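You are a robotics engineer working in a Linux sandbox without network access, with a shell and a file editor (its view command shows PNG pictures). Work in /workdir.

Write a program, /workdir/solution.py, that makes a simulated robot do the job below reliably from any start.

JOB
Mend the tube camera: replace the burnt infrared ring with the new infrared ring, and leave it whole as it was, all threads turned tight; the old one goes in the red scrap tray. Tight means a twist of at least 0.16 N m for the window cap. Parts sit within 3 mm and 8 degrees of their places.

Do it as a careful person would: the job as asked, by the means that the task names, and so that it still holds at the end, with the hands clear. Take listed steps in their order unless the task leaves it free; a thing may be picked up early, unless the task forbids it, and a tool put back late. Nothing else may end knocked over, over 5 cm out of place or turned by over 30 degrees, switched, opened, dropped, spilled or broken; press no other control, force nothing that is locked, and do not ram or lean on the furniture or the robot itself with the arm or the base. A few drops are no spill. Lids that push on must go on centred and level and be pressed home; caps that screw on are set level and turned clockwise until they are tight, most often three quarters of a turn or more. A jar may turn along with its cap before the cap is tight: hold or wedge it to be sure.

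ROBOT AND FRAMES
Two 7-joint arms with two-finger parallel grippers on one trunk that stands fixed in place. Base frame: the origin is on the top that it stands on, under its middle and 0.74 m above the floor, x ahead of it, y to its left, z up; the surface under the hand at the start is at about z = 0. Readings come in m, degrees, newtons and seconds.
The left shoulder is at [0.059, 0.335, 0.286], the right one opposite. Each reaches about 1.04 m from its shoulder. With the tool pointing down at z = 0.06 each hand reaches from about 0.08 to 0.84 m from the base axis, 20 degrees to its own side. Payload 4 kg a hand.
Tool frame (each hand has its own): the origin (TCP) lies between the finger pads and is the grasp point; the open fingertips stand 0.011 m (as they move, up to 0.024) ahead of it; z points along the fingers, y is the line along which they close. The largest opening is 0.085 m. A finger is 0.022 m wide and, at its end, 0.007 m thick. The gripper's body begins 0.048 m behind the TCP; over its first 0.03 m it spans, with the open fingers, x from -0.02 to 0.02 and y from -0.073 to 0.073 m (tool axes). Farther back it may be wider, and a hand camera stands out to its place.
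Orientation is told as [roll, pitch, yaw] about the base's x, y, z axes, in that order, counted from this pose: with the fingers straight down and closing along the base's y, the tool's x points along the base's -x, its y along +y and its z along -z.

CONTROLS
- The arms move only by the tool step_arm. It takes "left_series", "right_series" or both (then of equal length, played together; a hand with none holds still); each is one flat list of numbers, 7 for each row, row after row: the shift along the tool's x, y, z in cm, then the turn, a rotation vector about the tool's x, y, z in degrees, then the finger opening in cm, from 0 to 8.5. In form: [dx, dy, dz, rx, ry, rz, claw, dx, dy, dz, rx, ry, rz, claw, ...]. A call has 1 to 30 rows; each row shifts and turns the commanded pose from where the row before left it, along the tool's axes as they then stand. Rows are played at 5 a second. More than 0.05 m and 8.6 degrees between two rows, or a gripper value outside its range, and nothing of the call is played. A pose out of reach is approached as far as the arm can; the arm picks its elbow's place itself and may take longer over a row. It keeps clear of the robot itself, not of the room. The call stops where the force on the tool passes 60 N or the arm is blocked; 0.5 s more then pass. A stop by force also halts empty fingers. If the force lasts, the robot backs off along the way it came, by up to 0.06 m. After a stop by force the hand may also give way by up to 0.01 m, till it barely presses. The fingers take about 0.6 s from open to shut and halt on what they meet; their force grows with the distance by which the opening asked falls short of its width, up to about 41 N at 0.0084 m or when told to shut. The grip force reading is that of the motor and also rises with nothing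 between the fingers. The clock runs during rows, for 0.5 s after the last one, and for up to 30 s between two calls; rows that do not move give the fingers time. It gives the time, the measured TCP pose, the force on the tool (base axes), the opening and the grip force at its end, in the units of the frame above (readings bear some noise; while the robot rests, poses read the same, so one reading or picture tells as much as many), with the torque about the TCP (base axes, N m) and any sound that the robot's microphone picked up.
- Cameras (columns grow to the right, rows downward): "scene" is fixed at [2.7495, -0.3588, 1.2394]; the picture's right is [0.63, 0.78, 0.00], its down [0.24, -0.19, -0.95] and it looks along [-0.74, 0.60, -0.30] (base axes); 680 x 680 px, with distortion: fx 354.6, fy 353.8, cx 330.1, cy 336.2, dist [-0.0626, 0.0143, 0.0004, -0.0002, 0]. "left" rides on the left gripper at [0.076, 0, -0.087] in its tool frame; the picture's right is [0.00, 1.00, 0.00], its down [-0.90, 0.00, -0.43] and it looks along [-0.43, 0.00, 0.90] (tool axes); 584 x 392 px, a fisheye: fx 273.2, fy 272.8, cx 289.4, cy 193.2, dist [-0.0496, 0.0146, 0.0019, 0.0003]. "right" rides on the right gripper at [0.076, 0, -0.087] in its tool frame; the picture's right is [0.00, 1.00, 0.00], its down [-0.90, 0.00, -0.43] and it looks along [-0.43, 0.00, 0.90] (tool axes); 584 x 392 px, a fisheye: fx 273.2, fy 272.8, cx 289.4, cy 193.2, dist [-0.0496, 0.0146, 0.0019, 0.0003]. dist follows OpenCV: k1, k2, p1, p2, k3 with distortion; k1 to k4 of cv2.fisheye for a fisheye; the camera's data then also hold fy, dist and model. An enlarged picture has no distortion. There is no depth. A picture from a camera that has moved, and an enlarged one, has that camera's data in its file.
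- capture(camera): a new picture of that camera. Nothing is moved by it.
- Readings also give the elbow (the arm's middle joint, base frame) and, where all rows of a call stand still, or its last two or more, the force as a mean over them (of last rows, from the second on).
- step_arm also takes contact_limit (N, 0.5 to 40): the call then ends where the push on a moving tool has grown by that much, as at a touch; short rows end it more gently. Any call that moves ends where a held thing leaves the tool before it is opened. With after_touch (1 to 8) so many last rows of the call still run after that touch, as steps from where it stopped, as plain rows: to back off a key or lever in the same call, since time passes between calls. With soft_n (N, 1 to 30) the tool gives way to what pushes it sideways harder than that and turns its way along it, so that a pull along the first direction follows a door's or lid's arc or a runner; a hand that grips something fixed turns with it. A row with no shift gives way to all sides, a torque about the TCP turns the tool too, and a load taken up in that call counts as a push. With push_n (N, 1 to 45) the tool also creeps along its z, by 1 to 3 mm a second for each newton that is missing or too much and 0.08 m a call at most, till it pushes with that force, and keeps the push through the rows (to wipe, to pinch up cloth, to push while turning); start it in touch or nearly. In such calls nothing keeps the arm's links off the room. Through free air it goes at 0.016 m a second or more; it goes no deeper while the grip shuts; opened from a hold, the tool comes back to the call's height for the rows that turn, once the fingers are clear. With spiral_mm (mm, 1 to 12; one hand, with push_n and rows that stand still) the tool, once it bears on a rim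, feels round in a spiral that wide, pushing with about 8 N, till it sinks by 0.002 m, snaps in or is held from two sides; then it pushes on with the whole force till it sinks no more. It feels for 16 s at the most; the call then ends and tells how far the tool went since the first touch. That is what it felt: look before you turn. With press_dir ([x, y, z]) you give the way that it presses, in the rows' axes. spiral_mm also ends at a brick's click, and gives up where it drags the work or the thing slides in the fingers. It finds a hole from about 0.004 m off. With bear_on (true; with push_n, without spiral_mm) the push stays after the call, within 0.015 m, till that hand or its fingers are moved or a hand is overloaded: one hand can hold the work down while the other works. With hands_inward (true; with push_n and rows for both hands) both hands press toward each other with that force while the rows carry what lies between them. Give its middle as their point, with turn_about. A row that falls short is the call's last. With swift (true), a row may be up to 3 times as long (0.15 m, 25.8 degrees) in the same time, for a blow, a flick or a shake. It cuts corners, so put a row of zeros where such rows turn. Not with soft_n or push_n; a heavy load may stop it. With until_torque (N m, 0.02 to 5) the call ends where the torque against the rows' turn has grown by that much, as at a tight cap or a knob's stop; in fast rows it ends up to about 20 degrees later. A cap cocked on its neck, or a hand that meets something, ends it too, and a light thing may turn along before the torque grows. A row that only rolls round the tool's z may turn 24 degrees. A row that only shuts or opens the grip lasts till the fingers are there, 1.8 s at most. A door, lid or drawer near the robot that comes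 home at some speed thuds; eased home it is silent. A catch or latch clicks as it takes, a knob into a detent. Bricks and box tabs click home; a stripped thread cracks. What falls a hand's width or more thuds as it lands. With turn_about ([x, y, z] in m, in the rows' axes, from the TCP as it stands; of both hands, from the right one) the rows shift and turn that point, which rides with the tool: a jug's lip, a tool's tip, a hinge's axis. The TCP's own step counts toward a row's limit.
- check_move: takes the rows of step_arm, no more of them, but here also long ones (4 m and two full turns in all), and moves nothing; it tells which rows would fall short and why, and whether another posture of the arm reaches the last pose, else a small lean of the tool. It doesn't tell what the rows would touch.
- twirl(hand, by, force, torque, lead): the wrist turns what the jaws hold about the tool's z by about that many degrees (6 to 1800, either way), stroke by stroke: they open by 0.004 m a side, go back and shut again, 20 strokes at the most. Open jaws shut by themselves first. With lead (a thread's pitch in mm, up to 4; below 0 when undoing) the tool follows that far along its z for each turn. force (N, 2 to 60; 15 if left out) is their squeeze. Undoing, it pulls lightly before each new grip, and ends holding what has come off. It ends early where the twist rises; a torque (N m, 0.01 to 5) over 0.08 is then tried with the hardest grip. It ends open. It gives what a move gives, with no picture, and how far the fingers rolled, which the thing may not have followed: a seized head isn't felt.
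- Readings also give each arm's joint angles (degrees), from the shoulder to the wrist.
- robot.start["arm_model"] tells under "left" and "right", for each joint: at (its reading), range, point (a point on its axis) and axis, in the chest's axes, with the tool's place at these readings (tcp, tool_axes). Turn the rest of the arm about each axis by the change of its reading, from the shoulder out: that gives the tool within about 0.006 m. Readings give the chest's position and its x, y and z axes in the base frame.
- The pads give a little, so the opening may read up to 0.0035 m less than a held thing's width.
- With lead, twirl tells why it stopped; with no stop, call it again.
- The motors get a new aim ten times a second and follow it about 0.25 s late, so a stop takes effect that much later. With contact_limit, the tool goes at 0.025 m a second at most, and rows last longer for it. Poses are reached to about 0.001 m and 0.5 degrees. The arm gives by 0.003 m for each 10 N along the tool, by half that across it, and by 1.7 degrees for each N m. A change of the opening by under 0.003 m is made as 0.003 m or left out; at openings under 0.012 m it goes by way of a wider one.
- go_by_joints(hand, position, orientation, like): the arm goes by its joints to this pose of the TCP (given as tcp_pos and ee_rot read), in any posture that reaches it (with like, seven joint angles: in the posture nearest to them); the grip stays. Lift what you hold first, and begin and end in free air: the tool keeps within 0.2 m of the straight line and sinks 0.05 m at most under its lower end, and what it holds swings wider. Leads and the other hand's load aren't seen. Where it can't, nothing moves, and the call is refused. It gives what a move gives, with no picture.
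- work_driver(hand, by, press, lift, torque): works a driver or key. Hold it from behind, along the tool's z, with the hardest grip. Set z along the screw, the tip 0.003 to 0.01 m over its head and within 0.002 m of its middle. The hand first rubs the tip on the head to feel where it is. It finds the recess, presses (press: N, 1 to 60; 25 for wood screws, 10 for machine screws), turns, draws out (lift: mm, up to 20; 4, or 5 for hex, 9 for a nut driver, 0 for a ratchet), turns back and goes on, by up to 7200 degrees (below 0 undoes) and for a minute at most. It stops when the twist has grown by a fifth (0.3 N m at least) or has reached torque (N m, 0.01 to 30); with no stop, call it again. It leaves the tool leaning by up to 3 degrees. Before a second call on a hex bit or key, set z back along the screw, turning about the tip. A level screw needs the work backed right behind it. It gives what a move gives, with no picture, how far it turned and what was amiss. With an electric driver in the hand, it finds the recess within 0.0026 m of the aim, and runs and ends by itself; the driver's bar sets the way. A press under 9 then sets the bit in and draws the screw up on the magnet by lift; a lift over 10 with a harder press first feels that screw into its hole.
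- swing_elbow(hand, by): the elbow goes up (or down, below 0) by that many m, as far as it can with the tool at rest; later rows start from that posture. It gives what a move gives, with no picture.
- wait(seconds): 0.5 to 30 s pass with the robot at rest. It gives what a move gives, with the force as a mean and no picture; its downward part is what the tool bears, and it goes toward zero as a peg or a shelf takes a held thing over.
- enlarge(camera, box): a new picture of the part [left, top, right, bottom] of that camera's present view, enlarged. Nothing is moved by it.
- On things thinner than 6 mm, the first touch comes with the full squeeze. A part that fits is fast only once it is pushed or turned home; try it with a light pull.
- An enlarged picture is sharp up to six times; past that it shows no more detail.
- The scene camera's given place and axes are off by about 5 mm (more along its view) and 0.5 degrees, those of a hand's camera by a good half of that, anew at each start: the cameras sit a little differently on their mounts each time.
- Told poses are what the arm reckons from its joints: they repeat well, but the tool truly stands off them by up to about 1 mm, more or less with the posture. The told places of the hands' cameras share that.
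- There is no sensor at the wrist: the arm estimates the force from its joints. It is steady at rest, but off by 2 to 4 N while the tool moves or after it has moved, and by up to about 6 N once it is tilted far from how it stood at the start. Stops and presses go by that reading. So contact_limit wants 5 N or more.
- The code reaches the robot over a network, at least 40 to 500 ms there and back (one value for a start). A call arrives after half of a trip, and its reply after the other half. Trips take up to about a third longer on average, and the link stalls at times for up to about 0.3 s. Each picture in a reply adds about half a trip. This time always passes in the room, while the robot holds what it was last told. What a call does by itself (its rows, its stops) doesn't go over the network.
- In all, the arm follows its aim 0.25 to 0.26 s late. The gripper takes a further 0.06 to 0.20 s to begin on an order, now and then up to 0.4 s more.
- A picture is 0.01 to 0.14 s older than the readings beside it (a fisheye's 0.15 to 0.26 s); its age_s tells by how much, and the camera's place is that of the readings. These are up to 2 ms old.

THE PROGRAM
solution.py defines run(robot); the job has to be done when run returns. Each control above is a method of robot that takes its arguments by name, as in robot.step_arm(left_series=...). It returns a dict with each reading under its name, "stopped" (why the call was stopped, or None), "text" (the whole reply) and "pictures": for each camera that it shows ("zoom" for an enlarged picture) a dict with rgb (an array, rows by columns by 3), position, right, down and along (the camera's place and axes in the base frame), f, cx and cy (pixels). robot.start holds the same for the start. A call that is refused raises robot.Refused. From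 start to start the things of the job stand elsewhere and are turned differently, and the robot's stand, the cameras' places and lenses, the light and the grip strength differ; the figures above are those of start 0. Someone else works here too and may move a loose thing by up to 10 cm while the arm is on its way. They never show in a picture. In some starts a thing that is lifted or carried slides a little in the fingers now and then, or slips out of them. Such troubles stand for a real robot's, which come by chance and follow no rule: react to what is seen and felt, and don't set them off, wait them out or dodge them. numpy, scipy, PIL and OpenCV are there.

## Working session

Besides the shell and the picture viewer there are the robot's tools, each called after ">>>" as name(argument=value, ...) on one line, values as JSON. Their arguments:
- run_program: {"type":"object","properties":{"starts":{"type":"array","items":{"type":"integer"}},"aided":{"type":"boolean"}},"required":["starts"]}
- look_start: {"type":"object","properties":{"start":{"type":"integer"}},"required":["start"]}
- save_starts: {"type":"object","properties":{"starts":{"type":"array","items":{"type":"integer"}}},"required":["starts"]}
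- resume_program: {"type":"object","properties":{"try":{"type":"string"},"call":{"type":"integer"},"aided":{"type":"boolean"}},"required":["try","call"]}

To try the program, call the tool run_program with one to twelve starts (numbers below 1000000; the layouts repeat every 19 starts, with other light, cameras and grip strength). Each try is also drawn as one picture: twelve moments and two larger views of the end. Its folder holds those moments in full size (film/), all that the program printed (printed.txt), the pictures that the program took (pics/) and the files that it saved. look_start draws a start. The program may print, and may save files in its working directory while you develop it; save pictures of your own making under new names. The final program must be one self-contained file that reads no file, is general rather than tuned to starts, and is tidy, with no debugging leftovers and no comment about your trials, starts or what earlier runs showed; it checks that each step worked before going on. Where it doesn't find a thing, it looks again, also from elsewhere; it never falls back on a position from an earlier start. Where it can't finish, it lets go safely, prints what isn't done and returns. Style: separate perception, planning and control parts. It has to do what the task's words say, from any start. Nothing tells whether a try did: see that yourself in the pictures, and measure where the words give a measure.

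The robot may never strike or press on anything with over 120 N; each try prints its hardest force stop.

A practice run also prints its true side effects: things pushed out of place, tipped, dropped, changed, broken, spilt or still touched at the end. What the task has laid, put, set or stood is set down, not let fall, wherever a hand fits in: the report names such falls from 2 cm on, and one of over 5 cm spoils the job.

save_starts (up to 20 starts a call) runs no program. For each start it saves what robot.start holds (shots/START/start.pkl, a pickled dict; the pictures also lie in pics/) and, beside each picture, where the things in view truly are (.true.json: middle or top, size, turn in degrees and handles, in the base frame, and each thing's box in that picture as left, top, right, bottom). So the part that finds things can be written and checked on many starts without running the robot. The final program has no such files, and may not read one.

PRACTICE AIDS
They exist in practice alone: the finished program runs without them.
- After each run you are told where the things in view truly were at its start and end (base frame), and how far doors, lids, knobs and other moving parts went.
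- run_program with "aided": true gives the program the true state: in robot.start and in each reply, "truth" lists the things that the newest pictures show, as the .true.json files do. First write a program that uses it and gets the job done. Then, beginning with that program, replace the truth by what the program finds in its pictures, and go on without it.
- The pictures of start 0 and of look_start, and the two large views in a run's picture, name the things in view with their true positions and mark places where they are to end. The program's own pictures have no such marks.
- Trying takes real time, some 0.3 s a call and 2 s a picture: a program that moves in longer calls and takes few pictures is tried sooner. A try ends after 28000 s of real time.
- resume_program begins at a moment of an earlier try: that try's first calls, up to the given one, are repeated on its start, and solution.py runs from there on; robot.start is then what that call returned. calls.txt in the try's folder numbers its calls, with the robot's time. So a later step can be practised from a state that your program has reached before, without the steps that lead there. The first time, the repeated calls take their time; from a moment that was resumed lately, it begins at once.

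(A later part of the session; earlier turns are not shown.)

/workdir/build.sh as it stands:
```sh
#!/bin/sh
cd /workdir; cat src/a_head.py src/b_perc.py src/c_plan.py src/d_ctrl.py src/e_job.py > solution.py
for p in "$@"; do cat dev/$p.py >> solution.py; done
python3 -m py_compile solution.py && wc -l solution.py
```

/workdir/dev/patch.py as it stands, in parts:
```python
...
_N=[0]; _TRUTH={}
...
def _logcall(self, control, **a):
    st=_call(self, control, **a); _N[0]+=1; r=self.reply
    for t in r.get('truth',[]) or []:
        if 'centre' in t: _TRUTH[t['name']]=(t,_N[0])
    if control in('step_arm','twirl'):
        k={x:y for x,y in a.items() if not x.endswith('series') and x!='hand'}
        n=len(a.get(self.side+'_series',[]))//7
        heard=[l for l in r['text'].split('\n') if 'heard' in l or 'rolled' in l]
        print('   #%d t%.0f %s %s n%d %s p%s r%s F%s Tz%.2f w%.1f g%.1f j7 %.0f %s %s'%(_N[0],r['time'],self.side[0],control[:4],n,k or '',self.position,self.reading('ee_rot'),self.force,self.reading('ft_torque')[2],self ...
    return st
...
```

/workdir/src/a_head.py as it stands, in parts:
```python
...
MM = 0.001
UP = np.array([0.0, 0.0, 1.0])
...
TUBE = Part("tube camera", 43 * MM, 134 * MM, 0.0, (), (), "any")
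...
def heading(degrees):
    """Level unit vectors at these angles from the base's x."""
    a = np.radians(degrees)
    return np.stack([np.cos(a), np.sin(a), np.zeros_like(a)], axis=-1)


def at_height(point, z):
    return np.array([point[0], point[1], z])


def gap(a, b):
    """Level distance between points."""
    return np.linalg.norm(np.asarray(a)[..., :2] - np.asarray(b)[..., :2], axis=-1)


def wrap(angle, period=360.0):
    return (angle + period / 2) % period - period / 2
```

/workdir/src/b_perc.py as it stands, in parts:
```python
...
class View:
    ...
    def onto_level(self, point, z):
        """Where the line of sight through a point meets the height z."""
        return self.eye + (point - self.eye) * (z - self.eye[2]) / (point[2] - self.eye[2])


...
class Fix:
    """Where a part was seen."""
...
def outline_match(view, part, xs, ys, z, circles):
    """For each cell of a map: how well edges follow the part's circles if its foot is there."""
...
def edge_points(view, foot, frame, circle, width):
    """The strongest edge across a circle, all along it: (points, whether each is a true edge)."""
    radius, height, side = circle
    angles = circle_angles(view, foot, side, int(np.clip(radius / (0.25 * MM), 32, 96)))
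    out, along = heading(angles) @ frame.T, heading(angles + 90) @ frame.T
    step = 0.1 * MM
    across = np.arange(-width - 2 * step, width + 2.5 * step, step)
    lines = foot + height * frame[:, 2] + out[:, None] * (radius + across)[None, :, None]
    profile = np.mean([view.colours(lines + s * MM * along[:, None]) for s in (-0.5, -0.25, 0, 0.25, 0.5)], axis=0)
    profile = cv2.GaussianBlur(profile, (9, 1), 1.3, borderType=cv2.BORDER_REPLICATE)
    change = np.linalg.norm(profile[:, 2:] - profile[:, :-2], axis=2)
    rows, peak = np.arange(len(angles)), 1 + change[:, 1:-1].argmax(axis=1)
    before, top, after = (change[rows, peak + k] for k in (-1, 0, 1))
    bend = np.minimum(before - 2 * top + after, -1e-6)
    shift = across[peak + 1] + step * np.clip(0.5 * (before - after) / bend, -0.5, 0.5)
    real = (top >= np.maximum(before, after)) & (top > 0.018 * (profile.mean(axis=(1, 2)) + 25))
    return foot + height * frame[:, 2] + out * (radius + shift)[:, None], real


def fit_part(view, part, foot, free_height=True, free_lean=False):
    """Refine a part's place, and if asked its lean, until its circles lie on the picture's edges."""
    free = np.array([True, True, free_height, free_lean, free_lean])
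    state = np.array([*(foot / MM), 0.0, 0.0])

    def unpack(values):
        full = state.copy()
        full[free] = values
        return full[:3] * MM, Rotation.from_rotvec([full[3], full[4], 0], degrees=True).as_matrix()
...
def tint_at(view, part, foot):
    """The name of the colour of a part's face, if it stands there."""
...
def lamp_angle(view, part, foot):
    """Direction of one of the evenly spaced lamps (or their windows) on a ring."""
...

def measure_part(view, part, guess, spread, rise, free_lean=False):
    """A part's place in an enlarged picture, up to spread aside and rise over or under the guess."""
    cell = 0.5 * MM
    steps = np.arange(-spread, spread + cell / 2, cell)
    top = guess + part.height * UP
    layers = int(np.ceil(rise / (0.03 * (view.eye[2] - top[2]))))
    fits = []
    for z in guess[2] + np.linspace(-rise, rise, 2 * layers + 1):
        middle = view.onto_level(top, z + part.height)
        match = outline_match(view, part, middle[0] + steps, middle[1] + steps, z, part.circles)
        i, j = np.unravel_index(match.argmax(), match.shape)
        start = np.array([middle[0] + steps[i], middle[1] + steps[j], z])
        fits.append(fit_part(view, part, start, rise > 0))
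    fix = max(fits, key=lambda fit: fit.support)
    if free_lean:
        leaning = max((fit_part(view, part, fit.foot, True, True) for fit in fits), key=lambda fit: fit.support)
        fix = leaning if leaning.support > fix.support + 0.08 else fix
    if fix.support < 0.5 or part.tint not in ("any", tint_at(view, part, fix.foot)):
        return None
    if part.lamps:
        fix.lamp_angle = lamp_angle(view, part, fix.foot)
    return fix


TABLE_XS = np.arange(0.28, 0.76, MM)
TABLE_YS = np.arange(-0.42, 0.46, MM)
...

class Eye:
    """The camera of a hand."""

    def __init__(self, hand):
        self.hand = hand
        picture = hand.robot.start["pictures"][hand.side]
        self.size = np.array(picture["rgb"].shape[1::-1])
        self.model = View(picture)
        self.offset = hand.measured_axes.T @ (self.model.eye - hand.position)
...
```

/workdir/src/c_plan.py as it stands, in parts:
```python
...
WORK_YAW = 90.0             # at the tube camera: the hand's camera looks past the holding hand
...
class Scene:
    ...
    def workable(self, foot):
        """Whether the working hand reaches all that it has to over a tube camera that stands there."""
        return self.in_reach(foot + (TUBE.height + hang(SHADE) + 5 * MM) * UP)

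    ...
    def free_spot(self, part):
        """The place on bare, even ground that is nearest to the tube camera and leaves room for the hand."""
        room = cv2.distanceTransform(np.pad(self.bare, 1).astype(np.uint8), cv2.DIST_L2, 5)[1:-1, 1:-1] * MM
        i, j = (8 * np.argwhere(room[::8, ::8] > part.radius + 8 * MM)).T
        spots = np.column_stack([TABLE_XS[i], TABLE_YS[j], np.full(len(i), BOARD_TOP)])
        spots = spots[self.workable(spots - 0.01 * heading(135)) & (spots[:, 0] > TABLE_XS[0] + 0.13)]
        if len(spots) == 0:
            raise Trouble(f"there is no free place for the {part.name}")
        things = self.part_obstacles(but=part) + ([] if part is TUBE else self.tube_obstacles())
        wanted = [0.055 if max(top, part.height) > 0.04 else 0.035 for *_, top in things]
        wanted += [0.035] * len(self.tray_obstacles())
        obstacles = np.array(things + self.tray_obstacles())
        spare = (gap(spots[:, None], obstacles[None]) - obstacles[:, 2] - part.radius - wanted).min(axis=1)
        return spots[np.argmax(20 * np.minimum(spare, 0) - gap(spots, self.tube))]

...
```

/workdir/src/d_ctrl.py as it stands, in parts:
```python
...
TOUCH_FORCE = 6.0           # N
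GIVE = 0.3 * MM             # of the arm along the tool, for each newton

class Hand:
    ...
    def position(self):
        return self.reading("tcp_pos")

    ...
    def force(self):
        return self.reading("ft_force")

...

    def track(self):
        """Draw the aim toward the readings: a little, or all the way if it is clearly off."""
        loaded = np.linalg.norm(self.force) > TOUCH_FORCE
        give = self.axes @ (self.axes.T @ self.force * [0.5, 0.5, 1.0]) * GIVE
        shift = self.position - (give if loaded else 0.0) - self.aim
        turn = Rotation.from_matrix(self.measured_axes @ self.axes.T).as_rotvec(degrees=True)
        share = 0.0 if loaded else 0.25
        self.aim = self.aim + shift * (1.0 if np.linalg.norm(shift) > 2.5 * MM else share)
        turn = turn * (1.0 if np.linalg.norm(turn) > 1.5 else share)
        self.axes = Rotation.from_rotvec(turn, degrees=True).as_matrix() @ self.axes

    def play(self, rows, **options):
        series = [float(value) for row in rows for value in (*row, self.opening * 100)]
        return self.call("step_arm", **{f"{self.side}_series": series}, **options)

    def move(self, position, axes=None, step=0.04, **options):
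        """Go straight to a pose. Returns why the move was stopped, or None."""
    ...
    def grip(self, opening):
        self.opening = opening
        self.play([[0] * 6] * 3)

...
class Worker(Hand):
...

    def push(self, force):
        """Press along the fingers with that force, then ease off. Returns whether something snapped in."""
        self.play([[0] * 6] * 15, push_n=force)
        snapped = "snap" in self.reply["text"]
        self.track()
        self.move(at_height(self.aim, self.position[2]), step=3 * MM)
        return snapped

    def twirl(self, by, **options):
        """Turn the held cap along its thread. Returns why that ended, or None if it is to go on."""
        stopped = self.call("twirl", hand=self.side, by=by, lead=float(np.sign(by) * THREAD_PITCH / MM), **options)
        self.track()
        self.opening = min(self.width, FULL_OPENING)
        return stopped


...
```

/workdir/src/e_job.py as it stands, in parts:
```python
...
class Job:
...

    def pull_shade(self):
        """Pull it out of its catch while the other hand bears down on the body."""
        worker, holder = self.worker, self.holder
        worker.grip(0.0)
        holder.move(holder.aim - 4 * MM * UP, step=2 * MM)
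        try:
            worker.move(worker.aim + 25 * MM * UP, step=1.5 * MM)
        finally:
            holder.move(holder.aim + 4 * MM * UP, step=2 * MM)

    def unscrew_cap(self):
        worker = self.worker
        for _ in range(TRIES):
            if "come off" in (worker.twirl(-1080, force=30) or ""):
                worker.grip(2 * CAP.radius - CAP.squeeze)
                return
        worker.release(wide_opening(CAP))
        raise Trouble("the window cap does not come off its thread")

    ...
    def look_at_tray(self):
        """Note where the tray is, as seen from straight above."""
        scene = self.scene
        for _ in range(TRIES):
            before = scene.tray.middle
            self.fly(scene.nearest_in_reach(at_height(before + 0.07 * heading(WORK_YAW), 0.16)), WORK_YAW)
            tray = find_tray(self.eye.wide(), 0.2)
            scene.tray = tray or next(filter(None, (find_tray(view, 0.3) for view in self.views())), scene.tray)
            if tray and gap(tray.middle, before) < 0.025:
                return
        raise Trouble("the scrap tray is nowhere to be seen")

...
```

View /tmp/m.png

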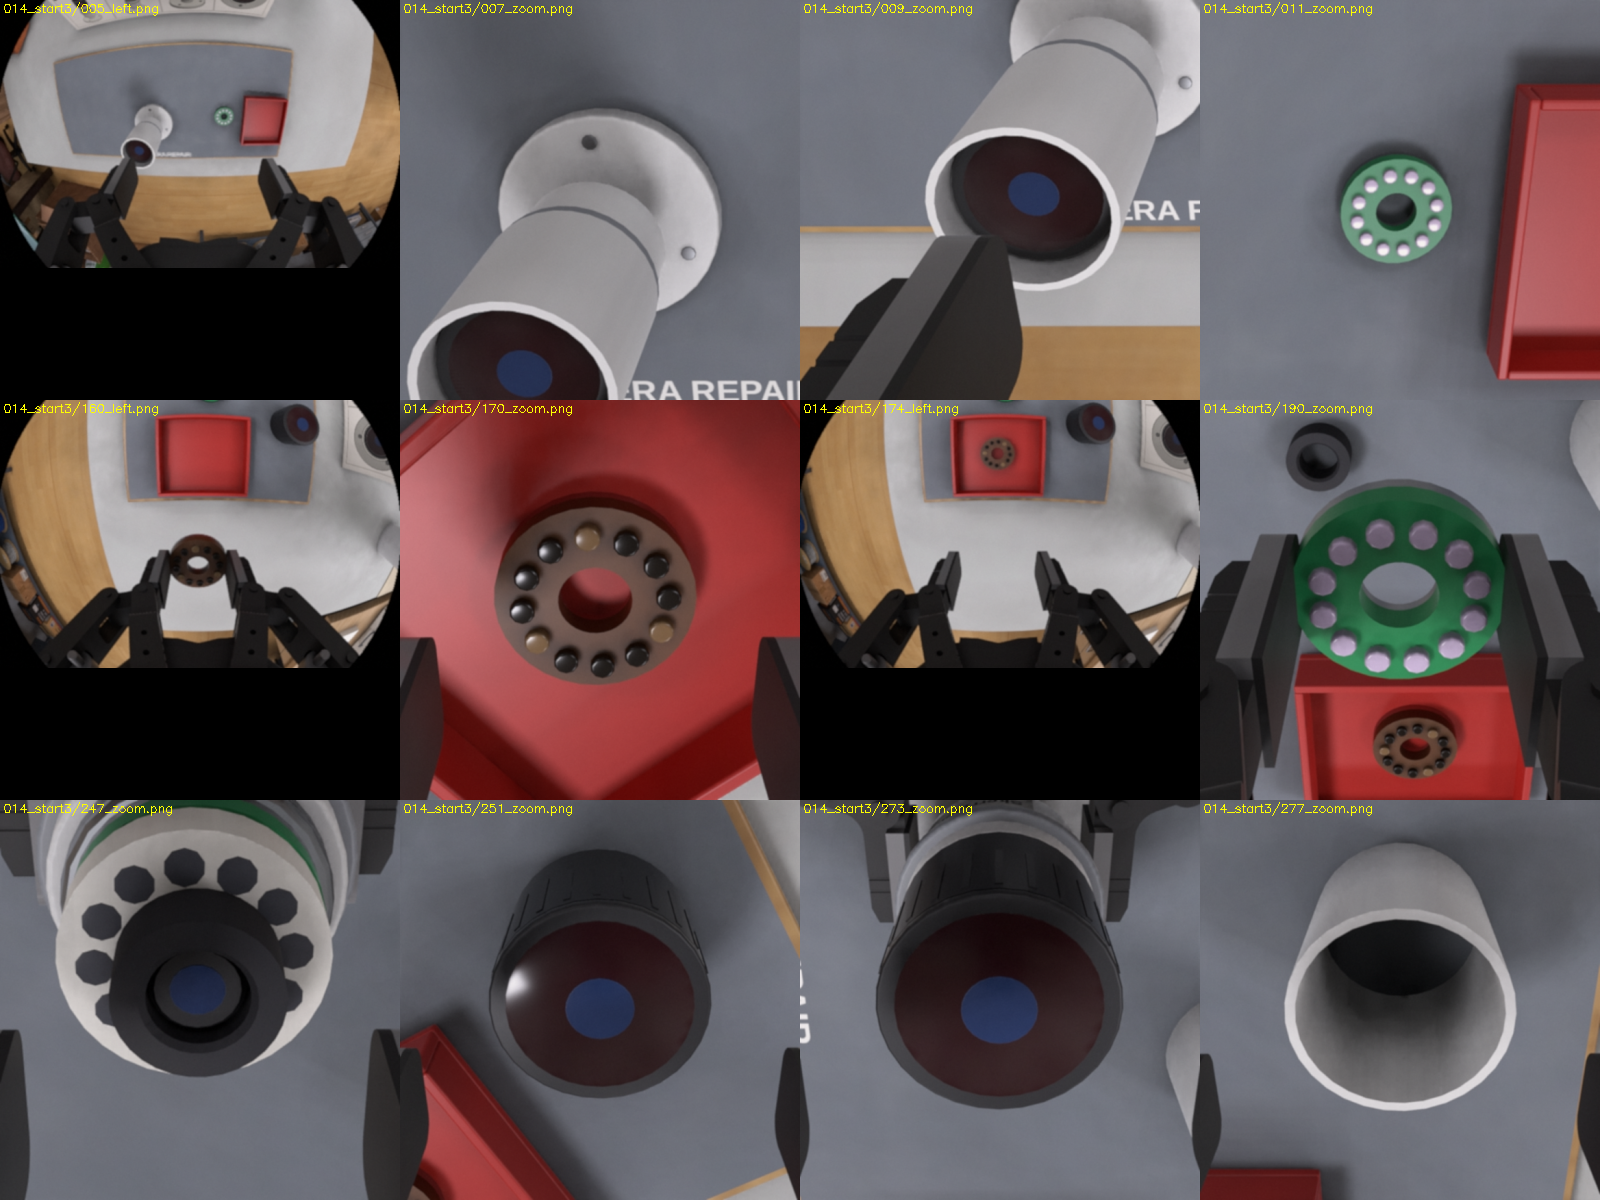

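```bash
cd /workdir; python3 - <<'E'
def sub(path,old,new):
    s=open(path).read(); assert s.count(old)==1,(path,old,s.count(old)); open(path,'w').write(s.replace(old,new))
def between(path,a,b,new):
    s=open(path).read(); i=s.index(a); j=s.index(b,i); open(path,'w').write(s[:i]+new+s[j:])
C='src/d_ctrl.py'; J='src/e_job.py'; P='src/c_plan.py'; B='src/b_perc.py'
sub(C,'GIVE = 0.3 * MM             # of the arm along the tool, for each newton','GIVE = 0.7 * MM             # of a stretched arm, up or down, for each newton')
between(C,'    def track(self):','    def play(','''    def track(self):
        """Draw the aim toward the readings of an unloaded arm: a little, or all the way if it is clearly off."""
        if np.linalg.norm(self.force) > TOUCH_FORCE:
            return
        shift = self.position - self.aim
        turn = Rotation.from_matrix(self.measured_axes @ self.axes.T).as_rotvec(degrees=True)
        self.aim = self.aim + shift * (1.0 if np.linalg.norm(shift) > 2.5 * MM else 0.25)
        turn = turn * (1.0 if np.linalg.norm(turn) > 1.5 else 0.25)
        self.axes = Rotation.from_rotvec(turn, degrees=True).as_matrix() @ self.axes

''')
between(C,'    def push(self','    def twirl(','''    def push(self, force):
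        """Press down with that force, then ease off. Returns whether something snapped in."""
        self.play([[0] * 6] * 20, push_n=force)
        snapped = "snap" in self.reply["text"]
        for _ in range(8):
            if self.force[2] < 3:
                break
            self.move(self.aim + 0.7 * GIVE * self.force[2] * UP, step=3 * MM)
        self.aim = at_height(self.aim, self.position[2])
        return snapped

''')
between(J,'    def pull_shade(self):','    def unscrew_cap','''    def pull_shade(self):
        """Pull it out of its catch, while the other hand bears down on the body as hard as it is pulled."""
        worker, holder = self.worker, self.holder
        worker.grip(0.0)
        rest, free, borne = holder.aim, worker.position[2] + 25 * MM, 0.0
        try:
            for _ in range(24):
                if worker.position[2] > free or worker.move(worker.aim + 4 * MM * UP, step=2 * MM):
                    break
                pull = max(-worker.force[2] - 3, 0.0)
                if abs(pull - borne) > 2:
                    holder.move(rest - GIVE * pull * UP, step=4 * MM)
                    borne = pull
        finally:
            holder.move(rest, step=4 * MM)

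''')
sub(J,'at_height(before + 0.07 * heading(WORK_YAW), 0.16)','at_height(before + 0.04 * heading(WORK_YAW), 0.16)')
sub(P,'''        spots = spots[self.workable(spots - 0.01 * heading(135)) & (spots[:, 0] > TABLE_XS[0] + 0.13)]
''','''        spots = spots[self.workable(spots - 0.01 * heading(135)) & (spots[:, 0] > TABLE_XS[0] + 0.13)
                      & ((spots[:, 1] > self.tube[1] - 0.03) | (part is TUBE))]
''')
between(B,'def measure_part(','TABLE_XS =','''def measure_part(view, part, guess, spread, rise, likely_level=False):
    """A part's place in an enlarged picture, up to spread aside and rise over or under the guess; or None.

    With likely_level it may also lean, but is taken to be level at the guess's height unless it clearly is not.
    """
    cell = 0.5 * MM
    steps = np.arange(-spread, spread + cell / 2, cell)
    top = guess + part.height * UP
    layers = int(np.ceil(rise / (0.03 * (view.eye[2] - top[2]))))
    starts = []
    for z in guess[2] + np.linspace(-rise, rise, 2 * layers + 1):
        middle = view.onto_level(top, z + part.height)
        match = outline_match(view, part, middle[0] + steps, middle[1] + steps, z, part.circles)
        i, j = np.unravel_index(match.argmax(), match.shape)
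        starts.append(np.array([middle[0] + steps[i], middle[1] + steps[j], z]))
    fits = [(0.0, fit_part(view, part, start, rise > 0)) for start in starts]
    if likely_level:
        fits += [(-0.08, fit_part(view, part, fit.foot, True, True)) for _, fit in fits]
        fits.append((0.08, fit_part(view, part, starts[layers], False)))
    fix = max(fits, key=lambda entry: entry[0] + entry[1].support)[1]
    if fix.support < 0.5 or part.tint not in ("any", tint_at(view, part, fix.foot)):
        return None
    if part.lamps:
        fix.lamp_angle = lamp_angle(view, part, fix.foot)
    return fix


''')
for f in (B,J,'dev/patch.py'):
    s=open(f).read()
    if f==B:
        i=s.index('class Eye'); s=s[:i]+s[i:].replace('free_lean','likely_level')
    else: s=s.replace('free_lean','likely_level')
    open(f,'w').write(s)
D='dev/patch.py'
sub(D,"print('   #%d t%.0f %s","print('   #%d T%.0f t%.0f %s"); sub(D,"%(_N[0],r['time'],","%(_N[0],_time.time()-_T0,r['time'],"); sub(D,"_N=[0];","_T0=_time.time(); _N=[0];")
sub(D,"('STOP '+st[:200])","('STOP '+(st[:16] if 'as much as was asked' in st else st[:300]))")
sub(D,'''    return f
Eye.measure''','''    if f is None and s and _FALLBACK and gap(tf,guess)<spread and abs(tf[2]-guess[2])<0.008 and t['tilt']<10:
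        print('  FALLBACK'); f=Fix(tf,UP,1.0,wrap(t['yaw'],30))
    return f
_FALLBACK=True
Eye.measure''')
E
cat > dev/short.py <<'E'
_steps=Job.steps
Job.steps=lambda self: _steps(self)[:4]
E
./build.sh patch short
```

```text
1223 solution.py
```

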